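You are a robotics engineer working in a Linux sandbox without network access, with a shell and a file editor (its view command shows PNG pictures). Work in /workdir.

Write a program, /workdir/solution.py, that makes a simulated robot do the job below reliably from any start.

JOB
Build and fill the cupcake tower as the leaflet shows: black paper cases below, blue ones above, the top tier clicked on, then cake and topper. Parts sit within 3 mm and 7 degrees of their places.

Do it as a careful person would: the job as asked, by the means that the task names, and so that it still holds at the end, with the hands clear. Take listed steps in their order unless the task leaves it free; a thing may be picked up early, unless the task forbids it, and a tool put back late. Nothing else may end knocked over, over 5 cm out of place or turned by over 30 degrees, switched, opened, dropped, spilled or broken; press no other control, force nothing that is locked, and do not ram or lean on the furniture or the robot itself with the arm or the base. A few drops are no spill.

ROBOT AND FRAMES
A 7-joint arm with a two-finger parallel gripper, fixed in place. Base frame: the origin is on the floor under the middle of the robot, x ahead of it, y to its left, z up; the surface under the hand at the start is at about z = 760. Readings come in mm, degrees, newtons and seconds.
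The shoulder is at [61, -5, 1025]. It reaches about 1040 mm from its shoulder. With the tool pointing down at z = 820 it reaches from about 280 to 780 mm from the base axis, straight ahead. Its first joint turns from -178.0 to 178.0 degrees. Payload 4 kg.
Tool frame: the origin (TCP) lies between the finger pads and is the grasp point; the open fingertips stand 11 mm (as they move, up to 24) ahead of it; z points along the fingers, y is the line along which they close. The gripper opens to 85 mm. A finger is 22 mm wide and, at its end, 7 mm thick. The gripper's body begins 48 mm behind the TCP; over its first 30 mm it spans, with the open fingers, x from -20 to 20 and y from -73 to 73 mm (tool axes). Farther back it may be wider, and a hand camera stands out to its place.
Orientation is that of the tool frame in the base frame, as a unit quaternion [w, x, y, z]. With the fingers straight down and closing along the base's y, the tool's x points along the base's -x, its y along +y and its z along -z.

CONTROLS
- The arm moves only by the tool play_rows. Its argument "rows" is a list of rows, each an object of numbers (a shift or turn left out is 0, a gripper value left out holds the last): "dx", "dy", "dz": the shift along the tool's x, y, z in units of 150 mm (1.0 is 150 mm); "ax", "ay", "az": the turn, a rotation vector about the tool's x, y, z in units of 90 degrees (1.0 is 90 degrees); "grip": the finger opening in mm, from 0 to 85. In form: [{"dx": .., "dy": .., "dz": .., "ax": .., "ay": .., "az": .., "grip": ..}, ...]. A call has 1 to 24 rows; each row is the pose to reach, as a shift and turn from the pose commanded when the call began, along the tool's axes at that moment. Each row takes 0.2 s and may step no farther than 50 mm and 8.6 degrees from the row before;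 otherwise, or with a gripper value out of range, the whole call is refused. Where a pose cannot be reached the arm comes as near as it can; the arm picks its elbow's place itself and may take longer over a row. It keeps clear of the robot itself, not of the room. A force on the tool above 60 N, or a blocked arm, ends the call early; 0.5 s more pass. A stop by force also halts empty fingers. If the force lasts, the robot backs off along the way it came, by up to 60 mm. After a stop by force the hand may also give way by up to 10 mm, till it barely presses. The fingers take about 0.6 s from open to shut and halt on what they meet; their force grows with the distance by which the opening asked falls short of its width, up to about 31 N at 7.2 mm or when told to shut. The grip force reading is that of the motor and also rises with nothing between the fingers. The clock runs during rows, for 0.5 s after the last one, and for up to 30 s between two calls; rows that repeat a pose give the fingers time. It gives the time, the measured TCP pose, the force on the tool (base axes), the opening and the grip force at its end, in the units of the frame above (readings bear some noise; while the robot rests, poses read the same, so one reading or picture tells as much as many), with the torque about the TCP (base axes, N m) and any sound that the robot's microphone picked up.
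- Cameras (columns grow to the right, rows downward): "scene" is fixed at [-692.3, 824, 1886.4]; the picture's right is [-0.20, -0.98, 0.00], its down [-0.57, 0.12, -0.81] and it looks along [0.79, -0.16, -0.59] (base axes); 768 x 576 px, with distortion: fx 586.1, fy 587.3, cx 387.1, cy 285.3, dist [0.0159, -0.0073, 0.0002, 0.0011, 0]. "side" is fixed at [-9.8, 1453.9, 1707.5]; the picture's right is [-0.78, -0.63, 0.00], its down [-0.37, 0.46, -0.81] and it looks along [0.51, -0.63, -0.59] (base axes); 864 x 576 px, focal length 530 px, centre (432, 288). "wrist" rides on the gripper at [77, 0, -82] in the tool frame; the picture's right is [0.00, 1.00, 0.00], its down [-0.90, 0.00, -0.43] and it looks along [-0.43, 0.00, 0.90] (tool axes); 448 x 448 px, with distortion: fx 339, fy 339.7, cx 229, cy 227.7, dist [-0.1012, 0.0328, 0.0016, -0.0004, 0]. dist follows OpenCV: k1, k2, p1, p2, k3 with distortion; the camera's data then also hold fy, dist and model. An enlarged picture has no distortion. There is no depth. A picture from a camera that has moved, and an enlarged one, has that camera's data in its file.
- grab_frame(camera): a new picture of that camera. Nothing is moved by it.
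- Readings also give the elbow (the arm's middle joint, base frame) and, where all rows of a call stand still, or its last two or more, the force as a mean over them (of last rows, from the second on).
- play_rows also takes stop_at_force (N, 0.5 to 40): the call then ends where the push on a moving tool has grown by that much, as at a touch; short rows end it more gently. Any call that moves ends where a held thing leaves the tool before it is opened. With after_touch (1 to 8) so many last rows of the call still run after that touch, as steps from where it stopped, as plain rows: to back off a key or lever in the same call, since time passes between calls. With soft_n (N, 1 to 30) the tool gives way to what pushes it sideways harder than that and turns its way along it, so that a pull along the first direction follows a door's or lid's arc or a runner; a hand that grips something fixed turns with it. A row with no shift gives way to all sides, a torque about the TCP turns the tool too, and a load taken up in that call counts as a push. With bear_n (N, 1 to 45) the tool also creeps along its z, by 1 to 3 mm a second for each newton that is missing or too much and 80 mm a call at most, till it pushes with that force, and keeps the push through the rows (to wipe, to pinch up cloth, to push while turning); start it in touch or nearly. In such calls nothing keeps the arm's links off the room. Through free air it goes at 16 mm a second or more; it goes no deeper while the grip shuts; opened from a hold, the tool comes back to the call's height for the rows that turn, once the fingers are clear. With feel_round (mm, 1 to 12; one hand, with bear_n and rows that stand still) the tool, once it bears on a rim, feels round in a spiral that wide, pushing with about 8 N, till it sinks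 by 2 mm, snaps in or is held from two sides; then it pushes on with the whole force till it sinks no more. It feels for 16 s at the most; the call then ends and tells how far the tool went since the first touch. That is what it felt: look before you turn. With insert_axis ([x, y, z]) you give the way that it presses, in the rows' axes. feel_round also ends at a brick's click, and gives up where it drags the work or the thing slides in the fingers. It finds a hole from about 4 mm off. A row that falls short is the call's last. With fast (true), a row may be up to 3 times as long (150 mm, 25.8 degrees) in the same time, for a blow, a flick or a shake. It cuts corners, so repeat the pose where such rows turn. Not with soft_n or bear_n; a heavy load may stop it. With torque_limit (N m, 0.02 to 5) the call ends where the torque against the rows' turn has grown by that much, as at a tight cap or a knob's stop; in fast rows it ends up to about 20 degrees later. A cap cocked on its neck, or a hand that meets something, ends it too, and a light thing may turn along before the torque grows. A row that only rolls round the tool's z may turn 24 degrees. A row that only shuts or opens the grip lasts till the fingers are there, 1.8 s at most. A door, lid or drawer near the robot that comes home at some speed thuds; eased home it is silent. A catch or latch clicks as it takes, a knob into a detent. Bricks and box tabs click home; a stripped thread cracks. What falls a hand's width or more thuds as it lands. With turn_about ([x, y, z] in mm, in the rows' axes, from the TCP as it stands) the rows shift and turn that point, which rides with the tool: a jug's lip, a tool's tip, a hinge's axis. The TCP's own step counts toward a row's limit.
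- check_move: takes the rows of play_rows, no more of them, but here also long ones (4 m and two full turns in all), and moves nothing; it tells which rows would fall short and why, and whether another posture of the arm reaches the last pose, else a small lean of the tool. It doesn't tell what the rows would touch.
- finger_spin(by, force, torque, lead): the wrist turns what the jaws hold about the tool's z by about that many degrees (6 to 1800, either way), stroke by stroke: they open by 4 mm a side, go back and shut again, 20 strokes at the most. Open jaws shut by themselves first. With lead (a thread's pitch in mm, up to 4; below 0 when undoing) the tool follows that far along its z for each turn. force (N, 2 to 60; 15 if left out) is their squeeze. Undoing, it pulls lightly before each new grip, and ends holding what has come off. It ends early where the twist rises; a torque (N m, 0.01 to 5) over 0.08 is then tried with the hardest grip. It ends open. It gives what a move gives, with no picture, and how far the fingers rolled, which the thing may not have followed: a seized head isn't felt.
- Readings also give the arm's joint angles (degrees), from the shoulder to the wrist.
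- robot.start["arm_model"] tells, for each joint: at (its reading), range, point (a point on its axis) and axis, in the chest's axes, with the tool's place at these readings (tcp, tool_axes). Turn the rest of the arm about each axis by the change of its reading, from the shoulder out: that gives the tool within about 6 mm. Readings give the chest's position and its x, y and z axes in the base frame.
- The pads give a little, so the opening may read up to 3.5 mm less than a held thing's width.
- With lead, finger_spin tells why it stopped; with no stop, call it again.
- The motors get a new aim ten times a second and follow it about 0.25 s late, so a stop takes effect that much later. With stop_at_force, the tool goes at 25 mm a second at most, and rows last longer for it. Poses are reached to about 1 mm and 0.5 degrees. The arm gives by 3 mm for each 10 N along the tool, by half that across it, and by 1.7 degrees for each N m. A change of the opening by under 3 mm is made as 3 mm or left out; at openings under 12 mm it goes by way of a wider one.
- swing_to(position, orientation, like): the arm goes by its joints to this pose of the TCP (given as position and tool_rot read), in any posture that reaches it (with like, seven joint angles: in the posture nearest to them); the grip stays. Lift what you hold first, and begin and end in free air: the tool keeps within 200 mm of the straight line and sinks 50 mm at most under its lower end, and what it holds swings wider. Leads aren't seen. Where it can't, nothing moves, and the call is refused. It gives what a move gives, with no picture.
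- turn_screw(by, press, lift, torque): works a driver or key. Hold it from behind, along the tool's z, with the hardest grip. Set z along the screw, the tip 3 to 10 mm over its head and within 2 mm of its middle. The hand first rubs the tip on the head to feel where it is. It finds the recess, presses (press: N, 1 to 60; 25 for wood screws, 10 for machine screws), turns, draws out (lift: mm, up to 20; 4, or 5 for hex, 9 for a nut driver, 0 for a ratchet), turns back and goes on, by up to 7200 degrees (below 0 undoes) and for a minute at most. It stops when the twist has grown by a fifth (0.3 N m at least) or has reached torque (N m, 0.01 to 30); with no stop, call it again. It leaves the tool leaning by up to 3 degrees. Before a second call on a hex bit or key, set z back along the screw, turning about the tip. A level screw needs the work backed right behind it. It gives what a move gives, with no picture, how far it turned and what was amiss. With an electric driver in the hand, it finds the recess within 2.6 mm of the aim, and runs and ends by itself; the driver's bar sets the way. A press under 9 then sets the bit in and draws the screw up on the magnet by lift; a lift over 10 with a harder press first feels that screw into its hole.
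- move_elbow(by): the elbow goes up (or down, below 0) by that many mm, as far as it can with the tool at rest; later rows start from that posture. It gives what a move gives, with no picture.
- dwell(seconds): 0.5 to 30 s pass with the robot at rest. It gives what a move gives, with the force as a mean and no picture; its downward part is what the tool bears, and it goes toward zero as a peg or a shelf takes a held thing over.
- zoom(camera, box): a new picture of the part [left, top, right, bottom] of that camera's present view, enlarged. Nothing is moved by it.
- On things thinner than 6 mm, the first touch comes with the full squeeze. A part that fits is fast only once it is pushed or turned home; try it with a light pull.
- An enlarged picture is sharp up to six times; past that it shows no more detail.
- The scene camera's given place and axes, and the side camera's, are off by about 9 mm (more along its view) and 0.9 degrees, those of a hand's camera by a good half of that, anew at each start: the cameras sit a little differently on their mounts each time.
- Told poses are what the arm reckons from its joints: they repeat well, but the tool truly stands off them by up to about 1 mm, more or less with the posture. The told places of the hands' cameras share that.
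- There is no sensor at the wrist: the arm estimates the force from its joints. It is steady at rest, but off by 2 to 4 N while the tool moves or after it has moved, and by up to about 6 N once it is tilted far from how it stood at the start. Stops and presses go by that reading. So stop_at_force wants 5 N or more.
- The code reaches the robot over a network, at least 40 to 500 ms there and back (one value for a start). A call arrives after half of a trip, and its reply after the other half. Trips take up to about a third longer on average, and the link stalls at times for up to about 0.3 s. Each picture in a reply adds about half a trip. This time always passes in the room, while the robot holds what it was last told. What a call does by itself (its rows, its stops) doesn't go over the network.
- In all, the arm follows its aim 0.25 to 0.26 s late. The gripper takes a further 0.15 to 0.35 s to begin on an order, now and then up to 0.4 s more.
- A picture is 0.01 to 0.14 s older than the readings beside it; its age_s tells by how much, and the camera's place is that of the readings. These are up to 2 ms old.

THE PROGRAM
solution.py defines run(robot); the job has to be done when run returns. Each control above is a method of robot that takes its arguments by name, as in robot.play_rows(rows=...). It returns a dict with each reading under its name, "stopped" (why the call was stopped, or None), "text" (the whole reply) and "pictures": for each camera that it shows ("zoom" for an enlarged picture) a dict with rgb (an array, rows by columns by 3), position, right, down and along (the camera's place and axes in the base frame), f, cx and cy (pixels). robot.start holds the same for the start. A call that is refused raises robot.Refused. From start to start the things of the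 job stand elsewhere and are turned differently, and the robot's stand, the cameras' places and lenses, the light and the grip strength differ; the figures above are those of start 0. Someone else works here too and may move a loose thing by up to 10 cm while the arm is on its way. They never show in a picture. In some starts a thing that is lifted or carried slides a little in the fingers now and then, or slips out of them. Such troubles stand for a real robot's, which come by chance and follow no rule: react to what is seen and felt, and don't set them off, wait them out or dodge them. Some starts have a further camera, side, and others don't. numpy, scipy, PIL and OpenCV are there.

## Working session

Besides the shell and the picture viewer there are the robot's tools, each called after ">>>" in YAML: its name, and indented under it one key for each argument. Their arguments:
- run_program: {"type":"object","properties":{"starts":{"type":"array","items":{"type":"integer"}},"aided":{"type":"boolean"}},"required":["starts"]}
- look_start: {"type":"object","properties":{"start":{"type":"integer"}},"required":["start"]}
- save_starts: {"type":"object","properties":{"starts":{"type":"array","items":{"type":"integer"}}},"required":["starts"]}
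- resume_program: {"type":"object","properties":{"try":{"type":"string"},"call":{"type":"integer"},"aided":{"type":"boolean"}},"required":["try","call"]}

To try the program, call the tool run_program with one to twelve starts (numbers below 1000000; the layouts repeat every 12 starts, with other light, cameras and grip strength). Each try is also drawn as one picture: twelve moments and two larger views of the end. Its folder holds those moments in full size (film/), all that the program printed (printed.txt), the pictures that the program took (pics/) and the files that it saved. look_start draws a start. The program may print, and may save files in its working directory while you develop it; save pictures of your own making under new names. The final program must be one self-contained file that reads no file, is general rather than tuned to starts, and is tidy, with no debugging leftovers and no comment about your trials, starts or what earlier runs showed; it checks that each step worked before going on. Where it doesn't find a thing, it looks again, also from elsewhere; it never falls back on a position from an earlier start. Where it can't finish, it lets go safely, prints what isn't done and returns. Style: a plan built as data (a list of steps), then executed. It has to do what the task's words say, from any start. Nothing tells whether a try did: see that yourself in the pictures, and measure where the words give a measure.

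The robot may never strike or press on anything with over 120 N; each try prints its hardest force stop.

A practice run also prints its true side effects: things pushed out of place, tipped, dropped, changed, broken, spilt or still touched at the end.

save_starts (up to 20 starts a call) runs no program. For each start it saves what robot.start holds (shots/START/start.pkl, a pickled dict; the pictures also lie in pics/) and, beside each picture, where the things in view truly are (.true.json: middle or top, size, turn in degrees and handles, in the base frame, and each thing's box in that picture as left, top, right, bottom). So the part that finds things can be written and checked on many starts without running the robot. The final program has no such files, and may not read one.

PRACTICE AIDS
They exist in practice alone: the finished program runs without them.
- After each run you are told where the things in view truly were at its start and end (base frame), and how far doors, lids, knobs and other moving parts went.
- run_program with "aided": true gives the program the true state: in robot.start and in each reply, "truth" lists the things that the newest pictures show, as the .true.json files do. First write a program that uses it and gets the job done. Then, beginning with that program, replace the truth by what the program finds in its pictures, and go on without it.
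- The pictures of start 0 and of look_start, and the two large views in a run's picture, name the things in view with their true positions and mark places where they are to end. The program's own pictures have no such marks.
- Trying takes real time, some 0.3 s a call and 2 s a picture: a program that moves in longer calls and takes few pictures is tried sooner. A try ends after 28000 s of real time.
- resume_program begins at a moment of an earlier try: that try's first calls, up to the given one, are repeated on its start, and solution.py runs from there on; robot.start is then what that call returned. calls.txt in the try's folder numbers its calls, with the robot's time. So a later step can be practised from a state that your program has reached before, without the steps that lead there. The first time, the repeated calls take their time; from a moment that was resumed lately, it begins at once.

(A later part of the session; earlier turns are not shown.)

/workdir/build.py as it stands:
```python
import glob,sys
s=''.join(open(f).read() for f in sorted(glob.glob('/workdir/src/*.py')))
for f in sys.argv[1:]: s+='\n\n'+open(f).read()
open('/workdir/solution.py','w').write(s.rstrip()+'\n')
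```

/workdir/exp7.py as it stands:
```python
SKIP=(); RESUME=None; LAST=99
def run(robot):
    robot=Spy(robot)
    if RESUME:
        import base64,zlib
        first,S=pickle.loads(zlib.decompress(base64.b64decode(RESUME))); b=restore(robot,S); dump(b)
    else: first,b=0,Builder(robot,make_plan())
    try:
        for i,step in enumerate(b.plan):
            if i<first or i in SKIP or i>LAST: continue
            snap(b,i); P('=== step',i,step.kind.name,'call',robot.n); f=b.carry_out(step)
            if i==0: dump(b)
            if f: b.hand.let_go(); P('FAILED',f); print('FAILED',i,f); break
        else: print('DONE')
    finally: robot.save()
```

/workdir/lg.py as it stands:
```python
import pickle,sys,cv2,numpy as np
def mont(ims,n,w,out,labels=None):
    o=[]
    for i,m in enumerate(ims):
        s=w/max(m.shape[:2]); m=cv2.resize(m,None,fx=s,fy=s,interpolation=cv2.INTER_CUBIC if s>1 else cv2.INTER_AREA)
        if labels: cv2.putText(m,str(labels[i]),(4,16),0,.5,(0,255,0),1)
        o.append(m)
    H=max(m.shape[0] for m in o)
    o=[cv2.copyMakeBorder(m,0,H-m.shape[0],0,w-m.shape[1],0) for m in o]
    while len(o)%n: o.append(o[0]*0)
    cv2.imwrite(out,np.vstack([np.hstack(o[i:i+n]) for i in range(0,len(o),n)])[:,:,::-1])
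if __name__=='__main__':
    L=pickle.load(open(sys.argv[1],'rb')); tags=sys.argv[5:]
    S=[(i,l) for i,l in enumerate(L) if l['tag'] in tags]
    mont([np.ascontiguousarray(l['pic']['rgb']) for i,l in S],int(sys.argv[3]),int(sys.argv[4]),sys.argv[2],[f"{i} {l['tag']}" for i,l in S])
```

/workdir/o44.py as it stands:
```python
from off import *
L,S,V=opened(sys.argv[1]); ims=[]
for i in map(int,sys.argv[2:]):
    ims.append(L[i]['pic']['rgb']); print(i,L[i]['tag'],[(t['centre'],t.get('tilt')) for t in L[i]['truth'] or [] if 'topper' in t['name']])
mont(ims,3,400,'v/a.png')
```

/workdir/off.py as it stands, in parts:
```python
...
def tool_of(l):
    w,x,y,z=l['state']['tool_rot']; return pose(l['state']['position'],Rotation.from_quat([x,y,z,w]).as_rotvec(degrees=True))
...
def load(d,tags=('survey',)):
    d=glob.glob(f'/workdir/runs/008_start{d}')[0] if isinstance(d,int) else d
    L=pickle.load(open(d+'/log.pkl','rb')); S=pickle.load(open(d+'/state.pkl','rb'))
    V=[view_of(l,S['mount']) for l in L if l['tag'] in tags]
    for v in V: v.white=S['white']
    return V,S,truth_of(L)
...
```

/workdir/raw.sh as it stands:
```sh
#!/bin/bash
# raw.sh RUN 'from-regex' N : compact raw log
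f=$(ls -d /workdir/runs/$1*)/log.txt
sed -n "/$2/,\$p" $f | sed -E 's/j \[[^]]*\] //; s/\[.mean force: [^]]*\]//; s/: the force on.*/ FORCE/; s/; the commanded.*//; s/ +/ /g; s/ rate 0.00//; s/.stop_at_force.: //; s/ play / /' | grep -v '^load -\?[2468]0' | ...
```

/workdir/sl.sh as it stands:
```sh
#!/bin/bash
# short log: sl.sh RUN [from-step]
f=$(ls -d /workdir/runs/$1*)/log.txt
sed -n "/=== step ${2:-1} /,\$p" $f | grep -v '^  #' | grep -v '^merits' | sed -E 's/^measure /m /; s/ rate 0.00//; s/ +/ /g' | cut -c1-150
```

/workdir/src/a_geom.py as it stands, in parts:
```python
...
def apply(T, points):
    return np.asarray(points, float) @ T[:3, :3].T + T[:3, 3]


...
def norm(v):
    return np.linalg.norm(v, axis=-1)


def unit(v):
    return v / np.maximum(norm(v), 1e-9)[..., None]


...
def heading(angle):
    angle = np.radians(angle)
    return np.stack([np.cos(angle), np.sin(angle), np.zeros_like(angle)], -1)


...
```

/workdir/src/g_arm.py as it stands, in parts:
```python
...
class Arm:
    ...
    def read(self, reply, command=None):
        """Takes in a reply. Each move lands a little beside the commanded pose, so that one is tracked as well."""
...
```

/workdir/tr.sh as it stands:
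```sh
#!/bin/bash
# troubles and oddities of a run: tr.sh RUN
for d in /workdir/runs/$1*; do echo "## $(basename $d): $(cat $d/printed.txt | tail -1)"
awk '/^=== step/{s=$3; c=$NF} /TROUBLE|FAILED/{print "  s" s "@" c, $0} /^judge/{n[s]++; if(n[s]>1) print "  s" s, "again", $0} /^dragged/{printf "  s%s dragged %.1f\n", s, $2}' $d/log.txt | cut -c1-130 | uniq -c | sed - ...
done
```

View /workdir/v/a.png

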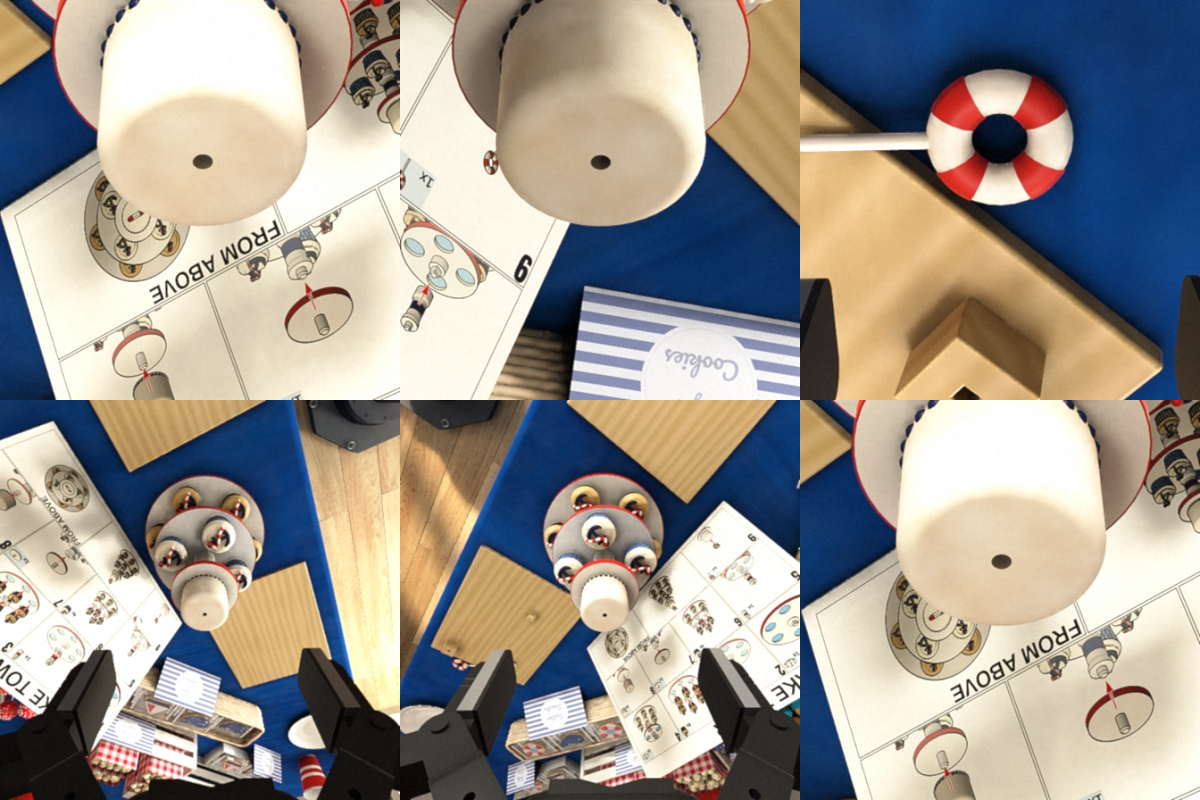

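```bash
cd /workdir; python3 build.py dev.py exp7.py
```

```text
(no output)
```

>>> run_program:
  starts: [37,39,40,42,43,45,46,47,48]
  aided: true

```text
start 37: the program ran to its end; ended at 1063 s after 485 calls; force stops 0; side effects: none; picture: runs/032_start37/film.png
truly, at the start (base frame, mm): bottom tier middle [438.0, 496.0, 784.0], turned -46.0 degrees; mini chocolate cupcake middle [314.0, 622.0, 793.0], turned -50.0 degrees; mini chocolate cupcake middle [271.0, 695.0, 793.0], turned -48.0 degrees; mini chocolate cupcake middle [164.0, 703.0, 793.0], turned -81.0 degrees; mini chocolate cupcake middle [262.0, 587.0, 793.0], turned -44.0 degrees; mini chocolate cupcake middle [52.0, 690.0, 793.0], turned 85.0 degrees; mini chocolate cupcake middle [113.0, 616.0, 793.0], turned 156.0 degrees; mini vanilla cupcake middle [222.0, 752.0, 793.0], turned -73.0 degrees; mini vanilla cupcake middle [136.0, 819.0, 793.0], turned -89.0 degrees; mini vanilla cupcake middle [213.0, 645.0, 793.0], turned -69.0 degrees; mini vanilla cupcake middle [208.0, 501.0, 793.0], turned 170.0 degrees; red banded pillar middle [457.0, 244.0, 806.0], turned 88.0 degrees; blue banded pillar middle [525.0, 205.0, 804.0], turned -43.0 degrees; middle tier middle [595.0, 310.0, 787.0], turned -43.0 degrees; little iced cake middle [570.0, 128.0, 791.0], turned 106.0 degrees; life ring topper middle [655.0, 100.0, 804.0], turned -43.0 degrees
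truly, at the end (base frame, mm): bottom tier middle [438.0, 496.0, 784.0], turned -46.0 degrees; mini chocolate cupcake middle [492.0, 442.0, 807.0], turned -46.0 degrees; mini chocolate cupcake middle [417.0, 423.0, 807.0], turned -47.0 degrees; mini chocolate cupcake middle [365.0, 477.0, 807.0], turned -47.0 degrees; mini chocolate cupcake middle [512.0, 516.0, 807.0], turned -47.0 degrees; mini chocolate cupcake middle [459.0, 570.0, 807.0], turned -45.0 degrees; mini chocolate cupcake middle [385.0, 551.0, 807.0], turned -45.0 degrees; mini vanilla cupcake middle [439.0, 445.0, 887.0], turned -46.0 degrees; mini vanilla cupcake middle [492.0, 497.0, 887.0], turned -45.0 degrees; mini vanilla cupcake middle [388.0, 497.0, 887.0], turned -47.0 degrees; mini vanilla cupcake middle [440.0, 549.0, 887.0], turned -46.0 degrees; red banded pillar middle [439.0, 496.0, 833.0], turned 134.0 degrees; blue banded pillar middle [440.0, 497.0, 917.0], turned 44.0 degrees; middle tier middle [439.0, 497.0, 876.0], turned -46.0 degrees; little iced cake middle [440.0, 496.0, 986.0], turned 45.0 degrees; life ring topper middle [440.0, 498.0, 1023.0], turned 135.0 degrees
DONE

start 39: the program ran to its end; ended at 1025 s after 463 calls; force stops 0; side effects: none; picture: runs/032_start39/film.png
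truly, at the start (base frame, mm): bottom tier middle [366.0, 477.0, 784.0], turned -44.0 degrees; mini chocolate cupcake middle [100.0, 807.0, 793.0], turned -84.0 degrees; mini chocolate cupcake middle [198.0, 692.0, 793.0], turned -47.0 degrees; mini chocolate cupcake middle [28.0, 654.0, 793.0], turned 17.0 degrees; mini chocolate cupcake middle [190.0, 585.0, 793.0], turned -43.0 degrees; mini chocolate cupcake middle [-53.0, 787.0, 781.0], turned -138.0 degrees; mini chocolate cupcake middle [83.0, 593.0, 793.0], turned -39.0 degrees; mini vanilla cupcake middle [149.0, 749.0, 793.0], turned -72.0 degrees; mini vanilla cupcake middle [70.0, 727.0, 793.0], turned -153.0 degrees; mini vanilla cupcake middle [141.0, 642.0, 793.0], turned -68.0 degrees; mini vanilla cupcake middle [157.0, 508.0, 793.0], turned -52.0 degrees; red banded pillar middle [406.0, 250.0, 806.0], turned 46.0 degrees; blue banded pillar middle [448.0, 222.0, 804.0], turned -45.0 degrees; middle tier middle [521.0, 323.0, 787.0], turned -45.0 degrees; little iced cake middle [475.0, 132.0, 788.0], turned 95.0 degrees; life ring topper middle [573.0, 111.0, 804.0], turned -45.0 degrees
truly, at the end (base frame, mm): bottom tier middle [366.0, 477.0, 784.0], turned -44.0 degrees; mini chocolate cupcake middle [293.0, 456.0, 807.0], turned -43.0 degrees; mini chocolate cupcake middle [312.0, 531.0, 807.0], turned -45.0 degrees; mini chocolate cupcake middle [440.0, 499.0, 807.0], turned -43.0 degrees; mini chocolate cupcake middle [421.0, 425.0, 807.0], turned -47.0 degrees; mini chocolate cupcake middle [348.0, 404.0, 807.0], turned -44.0 degrees; mini chocolate cupcake middle [385.0, 551.0, 807.0], turned -44.0 degrees; mini vanilla cupcake middle [367.0, 427.0, 887.0], turned -41.0 degrees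; mini vanilla cupcake middle [418.0, 479.0, 887.0], turned -42.0 degrees; mini vanilla cupcake middle [316.0, 478.0, 887.0], turned -44.0 degrees; mini vanilla cupcake middle [366.0, 529.0, 887.0], turned -44.0 degrees; red banded pillar middle [366.0, 477.0, 833.0], turned 44.0 degrees; blue banded pillar middle [367.0, 477.0, 917.0], turned -138.0 degrees; middle tier middle [367.0, 477.0, 876.0], turned -45.0 degrees; little iced cake middle [367.0, 477.0, 986.0], turned 51.0 degrees; life ring topper middle [368.0, 477.0, 1023.0], turned -44.0 degrees
DONE

start 40: the program ran to its end; ended at 1022 s after 486 calls; force stops 0; side effects: none; picture: runs/032_start40/film.png
truly, at the start (base frame, mm): bottom tier middle [463.0, 449.0, 784.0], turned -46.0 degrees; mini chocolate cupcake middle [180.0, 664.0, 793.0], turned -127.0 degrees; mini chocolate cupcake middle [296.0, 666.0, 793.0], turned -44.0 degrees; mini chocolate cupcake middle [196.0, 526.0, 793.0], turned -66.0 degrees; mini chocolate cupcake middle [341.0, 593.0, 793.0], turned 49.0 degrees; mini chocolate cupcake middle [39.0, 670.0, 793.0], turned -10.0 degrees; mini chocolate cupcake middle [127.0, 620.0, 793.0], turned -139.0 degrees; mini vanilla cupcake middle [243.0, 721.0, 793.0], turned -69.0 degrees; mini vanilla cupcake middle [136.0, 723.0, 793.0], turned -32.0 degrees; mini vanilla cupcake middle [272.0, 563.0, 793.0], turned -15.0 degrees; mini vanilla cupcake middle [280.0, 438.0, 781.0], turned 38.0 degrees; red banded pillar middle [486.0, 231.0, 806.0], turned -179.0 degrees; blue banded pillar middle [542.0, 194.0, 804.0], turned -36.0 degrees; middle tier middle [631.0, 269.0, 787.0], turned -43.0 degrees; little iced cake middle [608.0, 87.0, 791.0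], turned -23.0 degrees; life ring topper middle [691.0, 59.0, 804.0], turned -43.0 degrees
truly, at the end (base frame, mm): bottom tier middle [463.0, 449.0, 784.0], turned -46.0 degrees; mini chocolate cupcake middle [389.0, 431.0, 807.0], turned -48.0 degrees; mini chocolate cupcake middle [441.0, 376.0, 807.0], turned -47.0 degrees; mini chocolate cupcake middle [410.0, 503.0, 807.0], turned -47.0 degrees; mini chocolate cupcake middle [537.0, 467.0, 807.0], turned -47.0 degrees; mini chocolate cupcake middle [516.0, 393.0, 807.0], turned -45.0 degrees; mini chocolate cupcake middle [484.0, 522.0, 807.0], turned -48.0 degrees; mini vanilla cupcake middle [460.0, 398.0, 887.0], turned -47.0 degrees; mini vanilla cupcake middle [411.0, 453.0, 887.0], turned -50.0 degrees; mini vanilla cupcake middle [467.0, 501.0, 887.0], turned -46.0 degrees; mini vanilla cupcake middle [516.0, 447.0, 887.0], turned -47.0 degrees; red banded pillar middle [463.0, 449.0, 833.0], turned -137.0 degrees; blue banded pillar middle [463.0, 449.0, 917.0], turned -140.0 degrees; middle tier middle [463.0, 449.0, 876.0], turned -48.0 degrees; little iced cake middle [463.0, 449.0, 986.0], turned -24.0 degrees; life ring topper middle [463.0, 447.0, 1023.0], turned -46.0 degrees
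DONE

start 42: the program ran to its end; ended at 894 s after 438 calls; force stops 0; side effects: none; picture: runs/032_start42/film.png
truly, at the start (base frame, mm): bottom tier middle [347.0, 477.0, 784.0], turned -122.0 degrees; mini chocolate cupcake middle [80.0, 810.0, 793.0], turned -77.0 degrees; mini chocolate cupcake middle [192.0, 707.0, 793.0], turned -40.0 degrees; mini chocolate cupcake middle [85.0, 702.0, 793.0], turned -73.0 degrees; mini chocolate cupcake middle [215.0, 618.0, 793.0], turned 131.0 degrees; mini chocolate cupcake middle [-14.0, 675.0, 793.0], turned -11.0 degrees; mini chocolate cupcake middle [64.0, 567.0, 793.0], turned 70.0 degrees; mini vanilla cupcake middle [136.0, 758.0, 793.0], turned -65.0 degrees; mini vanilla cupcake middle [0.0, 780.0, 793.0], turned -161.0 degrees; mini vanilla cupcake middle [117.0, 624.0, 793.0], turned 32.0 degrees; mini vanilla cupcake middle [158.0, 544.0, 793.0], turned 53.0 degrees; red banded pillar middle [395.0, 253.0, 806.0], turned -46.0 degrees; blue banded pillar middle [430.0, 200.0, 804.0], turned 106.0 degrees; middle tier middle [516.0, 307.0, 787.0], turned -46.0 degrees; little iced cake middle [487.0, 161.0, 791.0], turned -136.0 degrees; life ring topper middle [563.0, 94.0, 804.0], turned -46.0 degrees
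truly, at the end (base frame, mm): bottom tier middle [347.0, 477.0, 784.0], turned -122.0 degrees; mini chocolate cupcake middle [271.0, 480.0, 807.0], turned -121.0 degrees; mini chocolate cupcake middle [423.0, 475.0, 807.0], turned -122.0 degrees; mini chocolate cupcake middle [312.0, 544.0, 807.0], turned -123.0 degrees; mini chocolate cupcake middle [307.0, 414.0, 807.0], turned -122.0 degrees; mini chocolate cupcake middle [387.0, 541.0, 807.0], turned -122.0 degrees; mini chocolate cupcake middle [383.0, 411.0, 807.0], turned -123.0 degrees; mini vanilla cupcake middle [400.0, 489.0, 887.0], turned -122.0 degrees; mini vanilla cupcake middle [359.0, 428.0, 887.0], turned -121.0 degrees; mini vanilla cupcake middle [298.0, 466.0, 887.0], turned -122.0 degrees; mini vanilla cupcake middle [338.0, 529.0, 887.0], turned -123.0 degrees; red banded pillar middle [348.0, 477.0, 833.0], turned -32.0 degrees; blue banded pillar middle [348.0, 478.0, 917.0], turned 56.0 degrees; middle tier middle [348.0, 478.0, 876.0], turned -32.0 degrees; little iced cake middle [348.0, 478.0, 986.0], turned -136.0 degrees; life ring topper middle [349.0, 479.0, 1023.0], turned 59.0 degrees
DONE

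start 43: the program ran to its end; ended at 1053 s after 471 calls; force stops 0; side effects: none; picture: runs/032_start43/film.png
truly, at the start (base frame, mm): bottom tier middle [525.0, 10.0, 784.0], turned -92.0 degrees; mini chocolate cupcake middle [591.0, 419.0, 793.0], turned -125.0 degrees; mini chocolate cupcake middle [591.0, 267.0, 793.0], turned -88.0 degrees; mini chocolate cupcake middle [407.0, 459.0, 793.0], turned 169.0 degrees; mini chocolate cupcake middle [538.0, 193.0, 793.0], turned 91.0 degrees; mini chocolate cupcake middle [408.0, 373.0, 793.0], turned 5.0 degrees; mini chocolate cupcake middle [429.0, 282.0, 793.0], turned 1.0 degrees; mini vanilla cupcake middle [505.0, 367.0, 793.0], turned 173.0 degrees; mini vanilla cupcake middle [513.0, 440.0, 793.0], turned 118.0 degrees; mini vanilla cupcake middle [515.0, 267.0, 793.0], turned -109.0 degrees; mini vanilla cupcake middle [434.0, 164.0, 793.0], turned 10.0 degrees; red banded pillar middle [426.0, -185.0, 806.0], turned 127.0 degrees; blue banded pillar middle [413.0, -256.0, 804.0], turned 60.0 degrees; middle tier middle [537.0, -225.0, 787.0], turned -93.0 degrees; little iced cake middle [445.0, -333.0, 791.0], turned -93.0 degrees; life ring topper middle [415.0, -405.0, 804.0], turned -93.0 degrees
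truly, at the end (base frame, mm): bottom tier middle [525.0, 10.0, 784.0], turned -92.0 degrees; mini chocolate cupcake middle [461.0, 50.0, 807.0], turned -91.0 degrees; mini chocolate cupcake middle [528.0, 86.0, 807.0], turned -92.0 degrees; mini chocolate cupcake middle [523.0, -67.0, 807.0], turned -90.0 degrees; mini chocolate cupcake middle [592.0, 46.0, 807.0], turned -92.0 degrees; mini chocolate cupcake middle [590.0, -30.0, 807.0], turned -91.0 degrees; mini chocolate cupcake middle [458.0, -26.0, 807.0], turned -91.0 degrees; mini vanilla cupcake middle [565.0, 44.0, 887.0], turned -92.0 degrees; mini vanilla cupcake middle [491.0, 48.0, 887.0], turned -92.0 degrees; mini vanilla cupcake middle [488.0, -24.0, 887.0], turned -93.0 degrees; mini vanilla cupcake middle [560.0, -29.0, 887.0], turned -91.0 degrees; red banded pillar middle [525.0, 10.0, 833.0], turned 178.0 degrees; blue banded pillar middle [526.0, 10.0, 917.0], turned -5.0 degrees; middle tier middle [525.0, 10.0, 876.0], turned -93.0 degrees; little iced cake middle [526.0, 10.0, 986.0], turned -95.0 degrees; life ring topper middle [526.0, 10.0, 1023.0], turned -92.0 degrees
DONE

start 45: the program ran to its end; ended at 847 s after 419 calls; force stops 0; side effects: none; picture: runs/032_start45/film.png
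truly, at the start (base frame, mm): bottom tier middle [446.0, 415.0, 784.0], turned -45.0 degrees; mini chocolate cupcake middle [122.0, 746.0, 793.0], turned -79.0 degrees; mini chocolate cupcake middle [232.0, 641.0, 793.0], turned -42.0 degrees; mini chocolate cupcake middle [80.0, 581.0, 793.0], turned -17.0 degrees; mini chocolate cupcake middle [301.0, 548.0, 793.0], turned 37.0 degrees; mini chocolate cupcake middle [17.0, 636.0, 793.0], turned -71.0 degrees; mini chocolate cupcake middle [127.0, 531.0, 793.0], turned -34.0 degrees; mini vanilla cupcake middle [126.0, 638.0, 793.0], turned -171.0 degrees; mini vanilla cupcake middle [42.0, 703.0, 793.0], turned -129.0 degrees; mini vanilla cupcake middle [179.0, 586.0, 793.0], turned -63.0 degrees; mini vanilla cupcake middle [228.0, 406.0, 781.0], turned -175.0 degrees; red banded pillar middle [460.0, 162.0, 806.0], turned 102.0 degrees; blue banded pillar middle [533.0, 130.0, 804.0], turned -42.0 degrees; middle tier middle [601.0, 235.0, 787.0], turned -42.0 degrees; little iced cake middle [595.0, 64.0, 791.0], turned 172.0 degrees; life ring topper middle [663.0, 26.0, 804.0], turned -42.0 degrees
truly, at the end (base frame, mm): bottom tier middle [446.0, 415.0, 784.0], turned -45.0 degrees; mini chocolate cupcake middle [426.0, 341.0, 807.0], turned -43.0 degrees; mini chocolate cupcake middle [466.0, 489.0, 807.0], turned -46.0 degrees; mini chocolate cupcake middle [392.0, 470.0, 807.0], turned -46.0 degrees; mini chocolate cupcake middle [499.0, 362.0, 807.0], turned -44.0 degrees; mini chocolate cupcake middle [519.0, 435.0, 807.0], turned -45.0 degrees; mini chocolate cupcake middle [373.0, 396.0, 807.0], turned -45.0 degrees; mini vanilla cupcake middle [448.0, 467.0, 887.0], turned -43.0 degrees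; mini vanilla cupcake middle [446.0, 365.0, 887.0], turned -45.0 degrees; mini vanilla cupcake middle [395.0, 416.0, 887.0], turned -44.0 degrees; mini vanilla cupcake middle [499.0, 415.0, 887.0], turned -43.0 degrees; red banded pillar middle [447.0, 415.0, 833.0], turned 135.0 degrees; blue banded pillar middle [447.0, 415.0, 917.0], turned -136.0 degrees; middle tier middle [447.0, 415.0, 876.0], turned -46.0 degrees; little iced cake middle [448.0, 416.0, 986.0], turned 170.0 degrees; life ring topper middle [450.0, 416.0, 1023.0], turned -45.0 degrees
DONE

start 46: the program ran to its end; ended at 1429 s after 670 calls; force stops 0; side effects: none; picture: runs/032_start46/film.png
truly, at the start (base frame, mm): bottom tier middle [507.0, 418.0, 784.0], turned -49.0 degrees; mini chocolate cupcake middle [178.0, 728.0, 793.0], turned 6.0 degrees; mini chocolate cupcake middle [326.0, 634.0, 793.0], turned -40.0 degrees; mini chocolate cupcake middle [218.0, 628.0, 793.0], turned -73.0 degrees; mini chocolate cupcake middle [362.0, 518.0, 793.0], turned -106.0 degrees; mini chocolate cupcake middle [152.0, 585.0, 793.0], turned -166.0 degrees; mini chocolate cupcake middle [210.0, 505.0, 793.0], turned 73.0 degrees; mini vanilla cupcake middle [269.0, 684.0, 793.0], turned -65.0 degrees; mini vanilla cupcake middle [36.0, 664.0, 781.0], turned 55.0 degrees; mini vanilla cupcake middle [275.0, 577.0, 793.0], turned -61.0 degrees; mini vanilla cupcake middle [297.0, 456.0, 793.0], turned -72.0 degrees; red banded pillar middle [543.0, 197.0, 806.0], turned -45.0 degrees; blue banded pillar middle [593.0, 115.0, 804.0], turned 135.0 degrees; middle tier middle [662.0, 253.0, 787.0], turned -45.0 degrees; little iced cake middle [655.0, 78.0, 791.0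], turned -147.0 degrees; life ring topper middle [714.0, 41.0, 804.0], turned -45.0 degrees
truly, at the end (base frame, mm): bottom tier middle [507.0, 418.0, 784.0], turned -49.0 degrees; mini chocolate cupcake middle [483.0, 347.0, 807.0], turned -50.0 degrees; mini chocolate cupcake middle [531.0, 491.0, 807.0], turned -48.0 degrees; mini chocolate cupcake middle [433.0, 404.0, 807.0], turned -48.0 degrees; mini chocolate cupcake middle [557.0, 361.0, 807.0], turned -49.0 degrees; mini chocolate cupcake middle [582.0, 433.0, 807.0], turned -49.0 degrees; mini chocolate cupcake middle [457.0, 475.0, 807.0], turned -50.0 degrees; mini vanilla cupcake middle [507.0, 368.0, 887.0], turned -49.0 degrees; mini vanilla cupcake middle [559.0, 420.0, 887.0], turned -51.0 degrees; mini vanilla cupcake middle [456.0, 419.0, 887.0], turned -49.0 degrees; mini vanilla cupcake middle [508.0, 471.0, 887.0], turned -49.0 degrees; red banded pillar middle [507.0, 419.0, 833.0], turned 43.0 degrees; blue banded pillar middle [507.0, 419.0, 917.0], turned -132.0 degrees; middle tier middle [507.0, 419.0, 876.0], turned -45.0 degrees; little iced cake middle [507.0, 420.0, 986.0], turned -150.0 degrees; life ring topper middle [789.0, 31.0, 764.0], turned 155.0 degrees
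FAILED 16 the topper can't be reached

start 47: the program ran to its end; ended at 1026 s after 442 calls; force stops 0; side effects: none; picture: runs/032_start47/film.png
truly, at the start (base frame, mm): bottom tier middle [492.0, 429.0, 784.0], turned -43.0 degrees; mini chocolate cupcake middle [227.0, 750.0, 793.0], turned -80.0 degrees; mini chocolate cupcake middle [335.0, 642.0, 793.0], turned -43.0 degrees; mini chocolate cupcake middle [227.0, 642.0, 793.0], turned -76.0 degrees; mini chocolate cupcake middle [165.0, 565.0, 793.0], turned 39.0 degrees; mini chocolate cupcake middle [100.0, 603.0, 793.0], turned 114.0 degrees; mini chocolate cupcake middle [224.0, 479.0, 793.0], turned 30.0 degrees; mini vanilla cupcake middle [298.0, 448.0, 793.0], turned -50.0 degrees; mini vanilla cupcake middle [174.0, 696.0, 793.0], turned -31.0 degrees; mini vanilla cupcake middle [281.0, 588.0, 793.0], turned -64.0 degrees; mini vanilla cupcake middle [336.0, 519.0, 793.0], turned 171.0 degrees; red banded pillar middle [461.0, 260.0, 776.0], turned -132.0 degrees; blue banded pillar middle [577.0, 120.0, 804.0], turned 175.0 degrees; middle tier middle [652.0, 255.0, 787.0], turned -43.0 degrees; little iced cake middle [676.0, 114.0, 791.0], turned -43.0 degrees; life ring topper middle [712.0, 45.0, 804.0], turned -43.0 degrees
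truly, at the end (base frame, mm): bottom tier middle [492.0, 429.0, 784.0], turned -43.0 degrees; mini chocolate cupcake middle [476.0, 356.0, 807.0], turned -42.0 degrees; mini chocolate cupcake middle [419.0, 407.0, 807.0], turned -42.0 degrees; mini chocolate cupcake middle [509.0, 504.0, 807.0], turned -43.0 degrees; mini chocolate cupcake middle [548.0, 378.0, 807.0], turned -44.0 degrees; mini chocolate cupcake middle [566.0, 452.0, 807.0], turned -43.0 degrees; mini chocolate cupcake middle [437.0, 481.0, 807.0], turned -43.0 degrees; mini vanilla cupcake middle [441.0, 430.0, 887.0], turned -44.0 degrees; mini vanilla cupcake middle [545.0, 430.0, 887.0], turned -44.0 degrees; mini vanilla cupcake middle [492.0, 378.0, 887.0], turned -45.0 degrees; mini vanilla cupcake middle [493.0, 482.0, 887.0], turned -43.0 degrees; red banded pillar middle [492.0, 429.0, 833.0], turned -134.0 degrees; blue banded pillar middle [493.0, 429.0, 917.0], turned -137.0 degrees; middle tier middle [492.0, 429.0, 876.0], turned -45.0 degrees; little iced cake middle [493.0, 429.0, 986.0], turned -40.0 degrees; life ring topper middle [494.0, 427.0, 1023.0], turned -42.0 degrees
DONE

start 48: the program ran to its end; ended at 826 s after 420 calls; force stops 0; side effects: none; picture: runs/032_start48/film.png
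truly, at the start (base frame, mm): bottom tier middle [424.0, 473.0, 784.0], turned -43.0 degrees; mini chocolate cupcake middle [163.0, 811.0, 793.0], turned -79.0 degrees; mini chocolate cupcake middle [272.0, 705.0, 793.0], turned -42.0 degrees; mini chocolate cupcake middle [119.0, 661.0, 793.0], turned -17.0 degrees; mini chocolate cupcake middle [297.0, 603.0, 793.0], turned 36.0 degrees; mini chocolate cupcake middle [26.0, 704.0, 793.0], turned 47.0 degrees; mini chocolate cupcake middle [166.0, 596.0, 793.0], turned -34.0 degrees; mini vanilla cupcake middle [217.0, 758.0, 793.0], turned -67.0 degrees; mini vanilla cupcake middle [110.0, 756.0, 793.0], turned -30.0 degrees; mini vanilla cupcake middle [219.0, 650.0, 793.0], turned -63.0 degrees; mini vanilla cupcake middle [196.0, 523.0, 793.0], turned 65.0 degrees; red banded pillar middle [537.0, 206.0, 806.0], turned 37.0 degrees; blue banded pillar middle [409.0, 278.0, 795.0], turned 32.0 degrees; middle tier middle [605.0, 307.0, 787.0], turned -46.0 degrees; little iced cake middle [583.0, 139.0, 791.0], turned 9.0 degrees; life ring topper middle [654.0, 94.0, 804.0], turned -46.0 degrees
truly, at the end (base frame, mm): bottom tier middle [424.0, 473.0, 784.0], turned -43.0 degrees; mini chocolate cupcake middle [409.0, 399.0, 807.0], turned -42.0 degrees; mini chocolate cupcake middle [351.0, 449.0, 807.0], turned -41.0 degrees; mini chocolate cupcake middle [480.0, 421.0, 807.0], turned -43.0 degrees; mini chocolate cupcake middle [497.0, 496.0, 807.0], turned -44.0 degrees; mini chocolate cupcake middle [368.0, 526.0, 807.0], turned -47.0 degrees; mini chocolate cupcake middle [440.0, 548.0, 807.0], turned -44.0 degrees; mini vanilla cupcake middle [475.0, 476.0, 887.0], turned -44.0 degrees; mini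 vanilla cupcake middle [427.0, 423.0, 887.0], turned -43.0 degrees; mini vanilla cupcake middle [422.0, 525.0, 887.0], turned -43.0 degrees; mini vanilla cupcake middle [372.0, 471.0, 887.0], turned -42.0 degrees; red banded pillar middle [424.0, 473.0, 833.0], turned 138.0 degrees; blue banded pillar middle [424.0, 474.0, 917.0], turned -45.0 degrees; middle tier middle [424.0, 474.0, 876.0], turned -42.0 degrees; little iced cake middle [424.0, 474.0, 986.0], turned 7.0 degrees; life ring topper middle [422.0, 475.0, 1023.0], turned -42.0 degrees
DONE
```

```bash
cd /workdir; ./tr.sh 032
```

```text
## 032_start37: DONE
s2@64 TROUBLE the cupcake in a black case is no longer where it was
s9 dragged 0.1
s14@362 TROUBLE the top tier has slipped
## 032_start39: DONE
s1 dragged -0.0
s9 dragged 0.5
## 032_start40: DONE
s3@85 TROUBLE the cupcake in a black case has slipped
s9 dragged 0.5
## 032_start42: DONE
s4@111 TROUBLE the cupcake in a black case is no longer where it was
s9 dragged 0.0
## 032_start43: DONE
s9 dragged 2.2
s10@257 TROUBLE the cupcake in a blue case has slipped
## 032_start45: DONE
s9 dragged 2.3
## 032_start46: FAILED 16 the topper can't be reached
s9 dragged 0.6
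s16@415 TROUBLE the topper has slipped
5   s16@415 TROUBLE the topper can't be reached
s16@415 FAILED the topper can't be reached
## 032_start47: DONE
s6@171 TROUBLE the cupcake in a black case is no longer where it was
## 032_start48: DONE
s2 again judge [-2.   0.7  0.9] turn 4.4
s9 dragged 0.1
```

```bash
cd /workdir; ./raw.sh 032_start46 '=== step 16' 44 | grep -v '^load' | cut -c1-110;  ./sl.sh 032_start46 16 | grep 'm topper \[7' | tail -3; ./sl.sh 032_start46 9 | grep -v '^load\|^twist' | head -12 | cut -c1-110
```

```text
=== step 16 topper call 415
merits [8.2]
 #416 14 832.2 [641.6, 103.6, 949.2] F [-0.9, 0.4, 0.3] o 67.6 0.2 
 #417 pic 106 after [165, 163, 289, 287]
 #418 22 837.7 [645.3, 39.3, 949.9] F [1.6, -0.3, -0.6] o 67.6 0.1 
 #419 22 842.8 [649.0, -24.8, 949.6] F [0.6, 1.4, -0.7] o 67.6 0.0 
 #420 3 844.1 [649.3, -32.6, 949.8] F [1.0, 1.0, -0.2] o 67.6 0.0 
 #421 pic 107 after [165, 162, 289, 286]
measure topper [715.4 39.4 770. ] y134.7 t4.2 d [ 0.1 -0.9 0.2] [-1.6 -1.1 -0.7] met 0.81 rate 0.96
 #422 4 g=56.0 846.6 [649.5, -32.8, 948.9] F [0.6, 1.1, 0.2] o 56.9 0.0 ']
 #423 5 848.4 [715.8, 51.1, 908.3] F [0.4, 0.1, 0.7] o 56.9 0.2 
 #424 pic 108 hover [141, 127, 311, 297]
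measure topper [715.5 40.9 769.8] y134.9 t4.2 d [ 0.1 1.5 -0.2] [ 0.4 -0. 0.3] met 0.96 rate 0.97
 #425 2 849.9 [715.5, 50.0, 889.7] F [0.7, -0.7, 0.6] o 56.9 0.1 
 #426 5 {7} 852.7 [712.2, 43.1, 833.6] F [0.2, 0.2, 1.1] o 56.9 0.1 
 #427 4 g=31.0 855.0 [712.2, 42.7, 834.3] F [0.6, -0.1, -0.1] o 35.5 15.6 ']
 #428 5 856.7 [710.6, 43.1, 862.2] F [-0.5, 0.0, -1.2] o 35.5 15.7 
 #429 3 858.1 [710.2, 43.1, 913.9] F [-0.5, 0.6, -1.4] o 35.5 16.2 
 #430 5 860.1 [747.1, -37.3, 913.6] F [-0.6, 0.5, -0.6] o 35.5 16.1 
 #431 3 861.3 [747.0, -36.5, 859.0] F [0.7, -1.7, 1.0] o 35.5 16.4 
 #432 pic 109 load [82, 138, 370, 426]
 #433 move 0 {'by': 200} 863.7 [746.9, -36.9, 858.9] F [0.5, -0.4, 0.6] o 35.5 16.6 ['out of reach, approached
 #434 13 867.0 [666.1, -37.4, 1097.4] F [1.4, 0.2, 0.3] o 35.5 15.8 
 #435 22 872.1 [544.1, 306.3, 1099.3] F [0.8, -0.2, -0.3] o 35.5 14.9 
 #436 7 874.2 [504.4, 417.0, 1096.8] F [1.5, -1.4, -0.5] o 35.5 14.5 
 #437 pic 110 base [0, 0, 448, 448]
measure cake [506.6 418.2 963. ] y-3.6 t0.0 d [-0.1 -0.2 0. ] [ 0. -0. -0.] met 1.00 rate 1.00
 #438 pic 111 base [82, 136, 368, 422]
slide -4.0 0.83
 #439 3 {8} 877.0 [504.4, 416.2, 1068.4] F [1.0, -0.2, 2.8] o 35.5 14.3 
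 #440 1 {6} 878.2 [504.3, 416.2, 1066.5] F [1.6, 0.2, 1.9] o 35.5 14.4 stopped in row 1 FORCE
 #441 1 {6} 879.1 [504.4, 415.9, 1065.8] F [1.1, 1.2, 5.8] o 35.5 14.8 
short 2.40669972145713
 #442 2 880.1 [504.3, 415.9, 1074.5] F [0.7, 0.1, -2.0] o 35.5 14.4 
 #443 2 881.5 [504.1, 415.7, 1099.4] F [2.0, 1.1, -1.1] o 35.5 14.6 
 #444 22 886.5 [125.3, 604.8, 1101.0] F [1.4, 0.4, -0.8] o 35.5 15.3 
 #445 5 888.2 [38.9, 648.6, 1099.0] F [1.6, -0.8, -0.6] o 35.5 15.2 
 #446 13 891.5 [36.7, 673.5, 855.7] F [0.8, 0.9, 0.6] o 35.5 15.1 
 #447 pic 112 load [77, 135, 373, 431]
slide -1.0 0.84
m topper [750.3 65.9 766.1] y65.1 t91.8 d [0.4 0.6 2. ] [ 1.7 2.5 -0.1] met 0.64 rate 0.88
m topper [750.2 65.9 765.9] y65.0 t91.9 d [-0.1 -0.2 1. ] [0.8 0.9 0.5] met 0.61 rate 0.86
m topper [750.1 65.8 765.5] y65.2 t91.9 d [0.3 0.1 1.2] [0.9 2.5 0.5] met 0.63 rate 0.86
=== step 9 blue banded pillar call 209
m anded pillar [592.2 113.8 768.4] y0.0 t0.1 d [ 0.3 -0.4 0.1] [-0. -0. -0.] met 0.99 rate 0.92
m middle tier [507.2 417.5 857. ] y41.1 t0.0 d [ 0.5 -0.1 -0.3] [-0. -0. -0.] met 0.82 rate 0.92
short 11.55585066027129
short 9.55691524262761
short -0.44275082796366405
m middle tier [507. 417.8 857. ] y42.0 t0.1 d [-0.1 0.3 -0. ] [ 0. -0. 0.9] met 0.86 rate 0.86
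dragged 0.6075017672783645
m anded pillar [506.3 418.4 881.3] y41.4 t0.2 d [-0.8 1. 0.3] [0.1 0.1 0. ] met 0.95 rate 0.97
judge [-0.7 0.6 0.3] turn 0.2
=== step 10 cupcake in a blue case call 239
m a blue case [296.6 454.5 768. ] y-71.1 t0.2 d [-0.3 0.3 -0.3] [ 0.1 -0.1 2.6] met 0.93 rate 0.85
```

```bash
cd /workdir && cat > o45.py <<'E'
# final true offsets of each part from its parent, in the hand's axes at release / radial / body axes
from off import *
import re
np.set_printoptions(suppress=True,linewidth=200,precision=2)
R={}
for d in sorted(sum((glob.glob(f'runs/{r}*') for r in sys.argv[1:]),[])):
    L=pickle.load(open(d+'/log.pkl','rb')); lines=open(d+'/log.txt').read().split('\n'); hand={}
    for l in lines:
        if l.startswith('=== step'): step=int(l.split()[2])
        m=re.search(r'pic (\d+) base',l)
        if m: hand[step]=int(m[1])
    T={}
    for l in L[hand[15]:]:
        for t in l['truth'] or []: T[t['name'],tuple(np.round(np.array(t['centre'])/8))]=t
    T=list(T.values()); get=lambda n:[t for t in T if n in t['name']]
    if not get('bottom') or not get('middle'): print(d,'?'); continue
    b,mi=get('bottom')[-1],get('middle')[-1]
    for s,i in hand.items():
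        tl=tool_of(L[i]); c=tl[:3,0]*[1,1,0]; c=unit(c); at=apply(tl,Z*20)
        n={1:'red',8:'middle',9:'blue band',15:'iced'}.get(s,'choc' if s<8 else 'vanilla' if s<14 else None)
        if not n or not get(n): continue
        t=min(get(n),key=lambda t:norm((t['centre']-at)[:2])); p=np.array(t['centre'])
        if norm((p-at)[:2])>35: continue
        if n=='choc': ref=min((np.array(b['centre'])+76.1*heading(b['yaw']+60.*k) for k in range(6)),key=lambda q:norm((q-p)[:2]))
        elif n=='vanilla': ref=min((np.array(mi['centre'])+52.1*heading(mi['yaw']+45+90.*k) for k in range(4)),key=lambda q:norm((q-p)[:2]))
        else:
            par=get({'red':'bottom','middle':'red','blue band':'middle','iced':'blue band'}[n])
            if not par: continue
            ref=np.array(par[-1]['centre'])
        e=(p-ref)*[1,1,0]; rad=unit((p-[61,-5,0])*[1,1,0]); bx=heading(float(t['yaw']))
        R.setdefault(n,[]).append([e@c,e@np.cross(Z,c),e@rad,e@np.cross(Z,rad),e@bx,e@np.cross(Z,bx),norm(e)])
print('cam-x cam-y radial tangential body-x body-y |e|')
for n,v in R.items(): print('%-10s'%n,len(v),np.mean(v,0),'sd',np.std(v,0)[:2],'max %.1f'%np.max(v,0)[-1])
E
python3 o45.py 028 032; ./sl.sh 032_start46 9 | grep '^twist' | head -12 | tr '\n' ' '; ./sl.sh 032_start46 16 | grep '^load' | head -4;  python3 o38.py 032_start46 | grep topper
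```

```text
cam-x cam-y radial tangential body-x body-y |e|
red        12 [ 0.05  0.47  0.32 -0.14  0.12 -0.01  0.5 ] sd [0.23 0.47] max 1.0
choc       72 [ 0.08  0.11  0.5   0.13 -0.2   0.43  0.92] sd [0.74 0.71] max 2.1
middle     12 [-0.21 -0.23  0.37  0.05 -0.11  0.37  0.45] sd [0.38 0.51] max 1.4
blue band  12 [ 0.16  0.05  0.2  -0.13  0.09  0.    0.42] sd [0.49 0.39] max 1.0
vanilla    48 [ 0.28 -0.12  0.56  0.03 -0.15  0.6   1.16] sd [0.84 0.89] max 2.3
iced       12 [-0.12  0.36 -0.21  0.01  0.03 -0.27  0.53] sd [0.46 0.48] max 1.4
twist 8 11.361967475423171 twist 16 10.958432947804113 twist 24 10.659101564389516 twist 32 10.157603623407226 twist 40 9.656429195582632 twist 48 3.6594309224501558 load topper [-7.9 -0.4 65. ] y90.1 t170.3 d [ 1. -0.6 0.9] [0.4 0.1 0.1] met 0.81
load topper [-7.2 -0.4 60.8] y89.9 t170.2 d [-0.1 -0. -0.2] [ 0.1 -0.1 -0.2] met 0.55
load topper [-7.1 -0.5 60.6] y89.9 t170.1 d [ 0. -0. -0.5] [ 0.2 -0.2 -0.2] met 0.54
load topper [-7.2 -0.6 60.5] y89.9 t169.9 d [-0.1 -0.2 -0.5] [ 0.3 -0.4 -0.2] met 0.54
 s 16 112 topper true-prior [-1.5 -2.6  1.3] tilt 10 fits [(0.55, -0.1, -0.2)] 1
 s 16 115 topper true-prior [-1.  -1.9  2.9] tilt 10 fits [(0.52, -0.1, 0.9)] 1
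 s 16 118 topper true-prior [-2.1 -4.1  4.4] tilt 19 fits [(0.4, 0.4, 1.8)] 1
 s 16 119 topper true-prior [-2.  -4.2  4.4] tilt 19 fits [(0.4, 0.4, 1.4)] 1
```

```bash
cd /workdir && python3 o44.py 032_start46 108 109 110 111 112 115; sed -n 1,30p o38.py
```

```text
108 hover [([713.0, 41.0, 804.0], 4)]
109 load [([748.0, -38.0, 828.0], 4)]
110 base [([505.0, 420.0, 1068.0], 7)]
111 base [([505.0, 420.0, 1068.0], 7)]
112 load [([34.0, 677.0, 827.0], 10)]
115 load [([36.0, 678.0, 825.0], 10)]
from off import *
import re
np.set_printoptions(suppress=True,linewidth=200,precision=1)
def truth_load(l):
    tl=tool_of(l); c=[t for t in l['truth'] or [] if t['name']!='bottom tier']
    if not c: return None
    t=min(c,key=lambda t:norm(np.array(t['centre'])-apply(tl,Z*25)))
    return t,apply(inv(tl),t['centre'])
if __name__=='__main__':
  for d in sorted(glob.glob(f'runs/{sys.argv[1]}*')):
    L=pickle.load(open(d+'/log.pkl','rb')); lines=open(d+'/log.txt').read().split('\n'); print(d)
    for k,l in enumerate(lines):
        if l.startswith('=== step'): step=int(l.split()[2])
        m=re.search(r'pic (\d+) load',l)
        if not m or not lines[k+1].startswith('load'): continue
        i=int(m[1]); H=[]
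        for x in lines[k+1:]:
            if not x.startswith('load'): break
            H.append([float(y) for y in re.findall(r'-?\d+\.\d*|nan',x)])
        kind=[K for n,K in KINDS.items() if n[-12:] in lines[k+1]][0]
        r=truth_load(L[i])
        if r is None or NAMES.get(r[0]['name']) is not kind: 
            if kind is not TOP: print(' s',step,i,'no truth',H[0][11])
            continue
        v=H[0]; prior=np.array(v[:3])-v[5:8]; tilt=180-v[4]
        mid=prior+pose(turn=Y*np.sign(v[0])*tilt)[:3,2]*-(r[0]['size'][2]/2 if r[0]['tilt']<9 else kind.height/2)
        e=r[1]-mid
        if norm(e)>2.2 or v[11]<.6 or len(H)>2: print(' s',step,i,kind.name[-10:],'true-prior',e,'tilt',r[0]['tilt'],'fits',[(h[11],*np.array(h[5:8])[::2].tolist()) for h in H[:2]],len(H))
```

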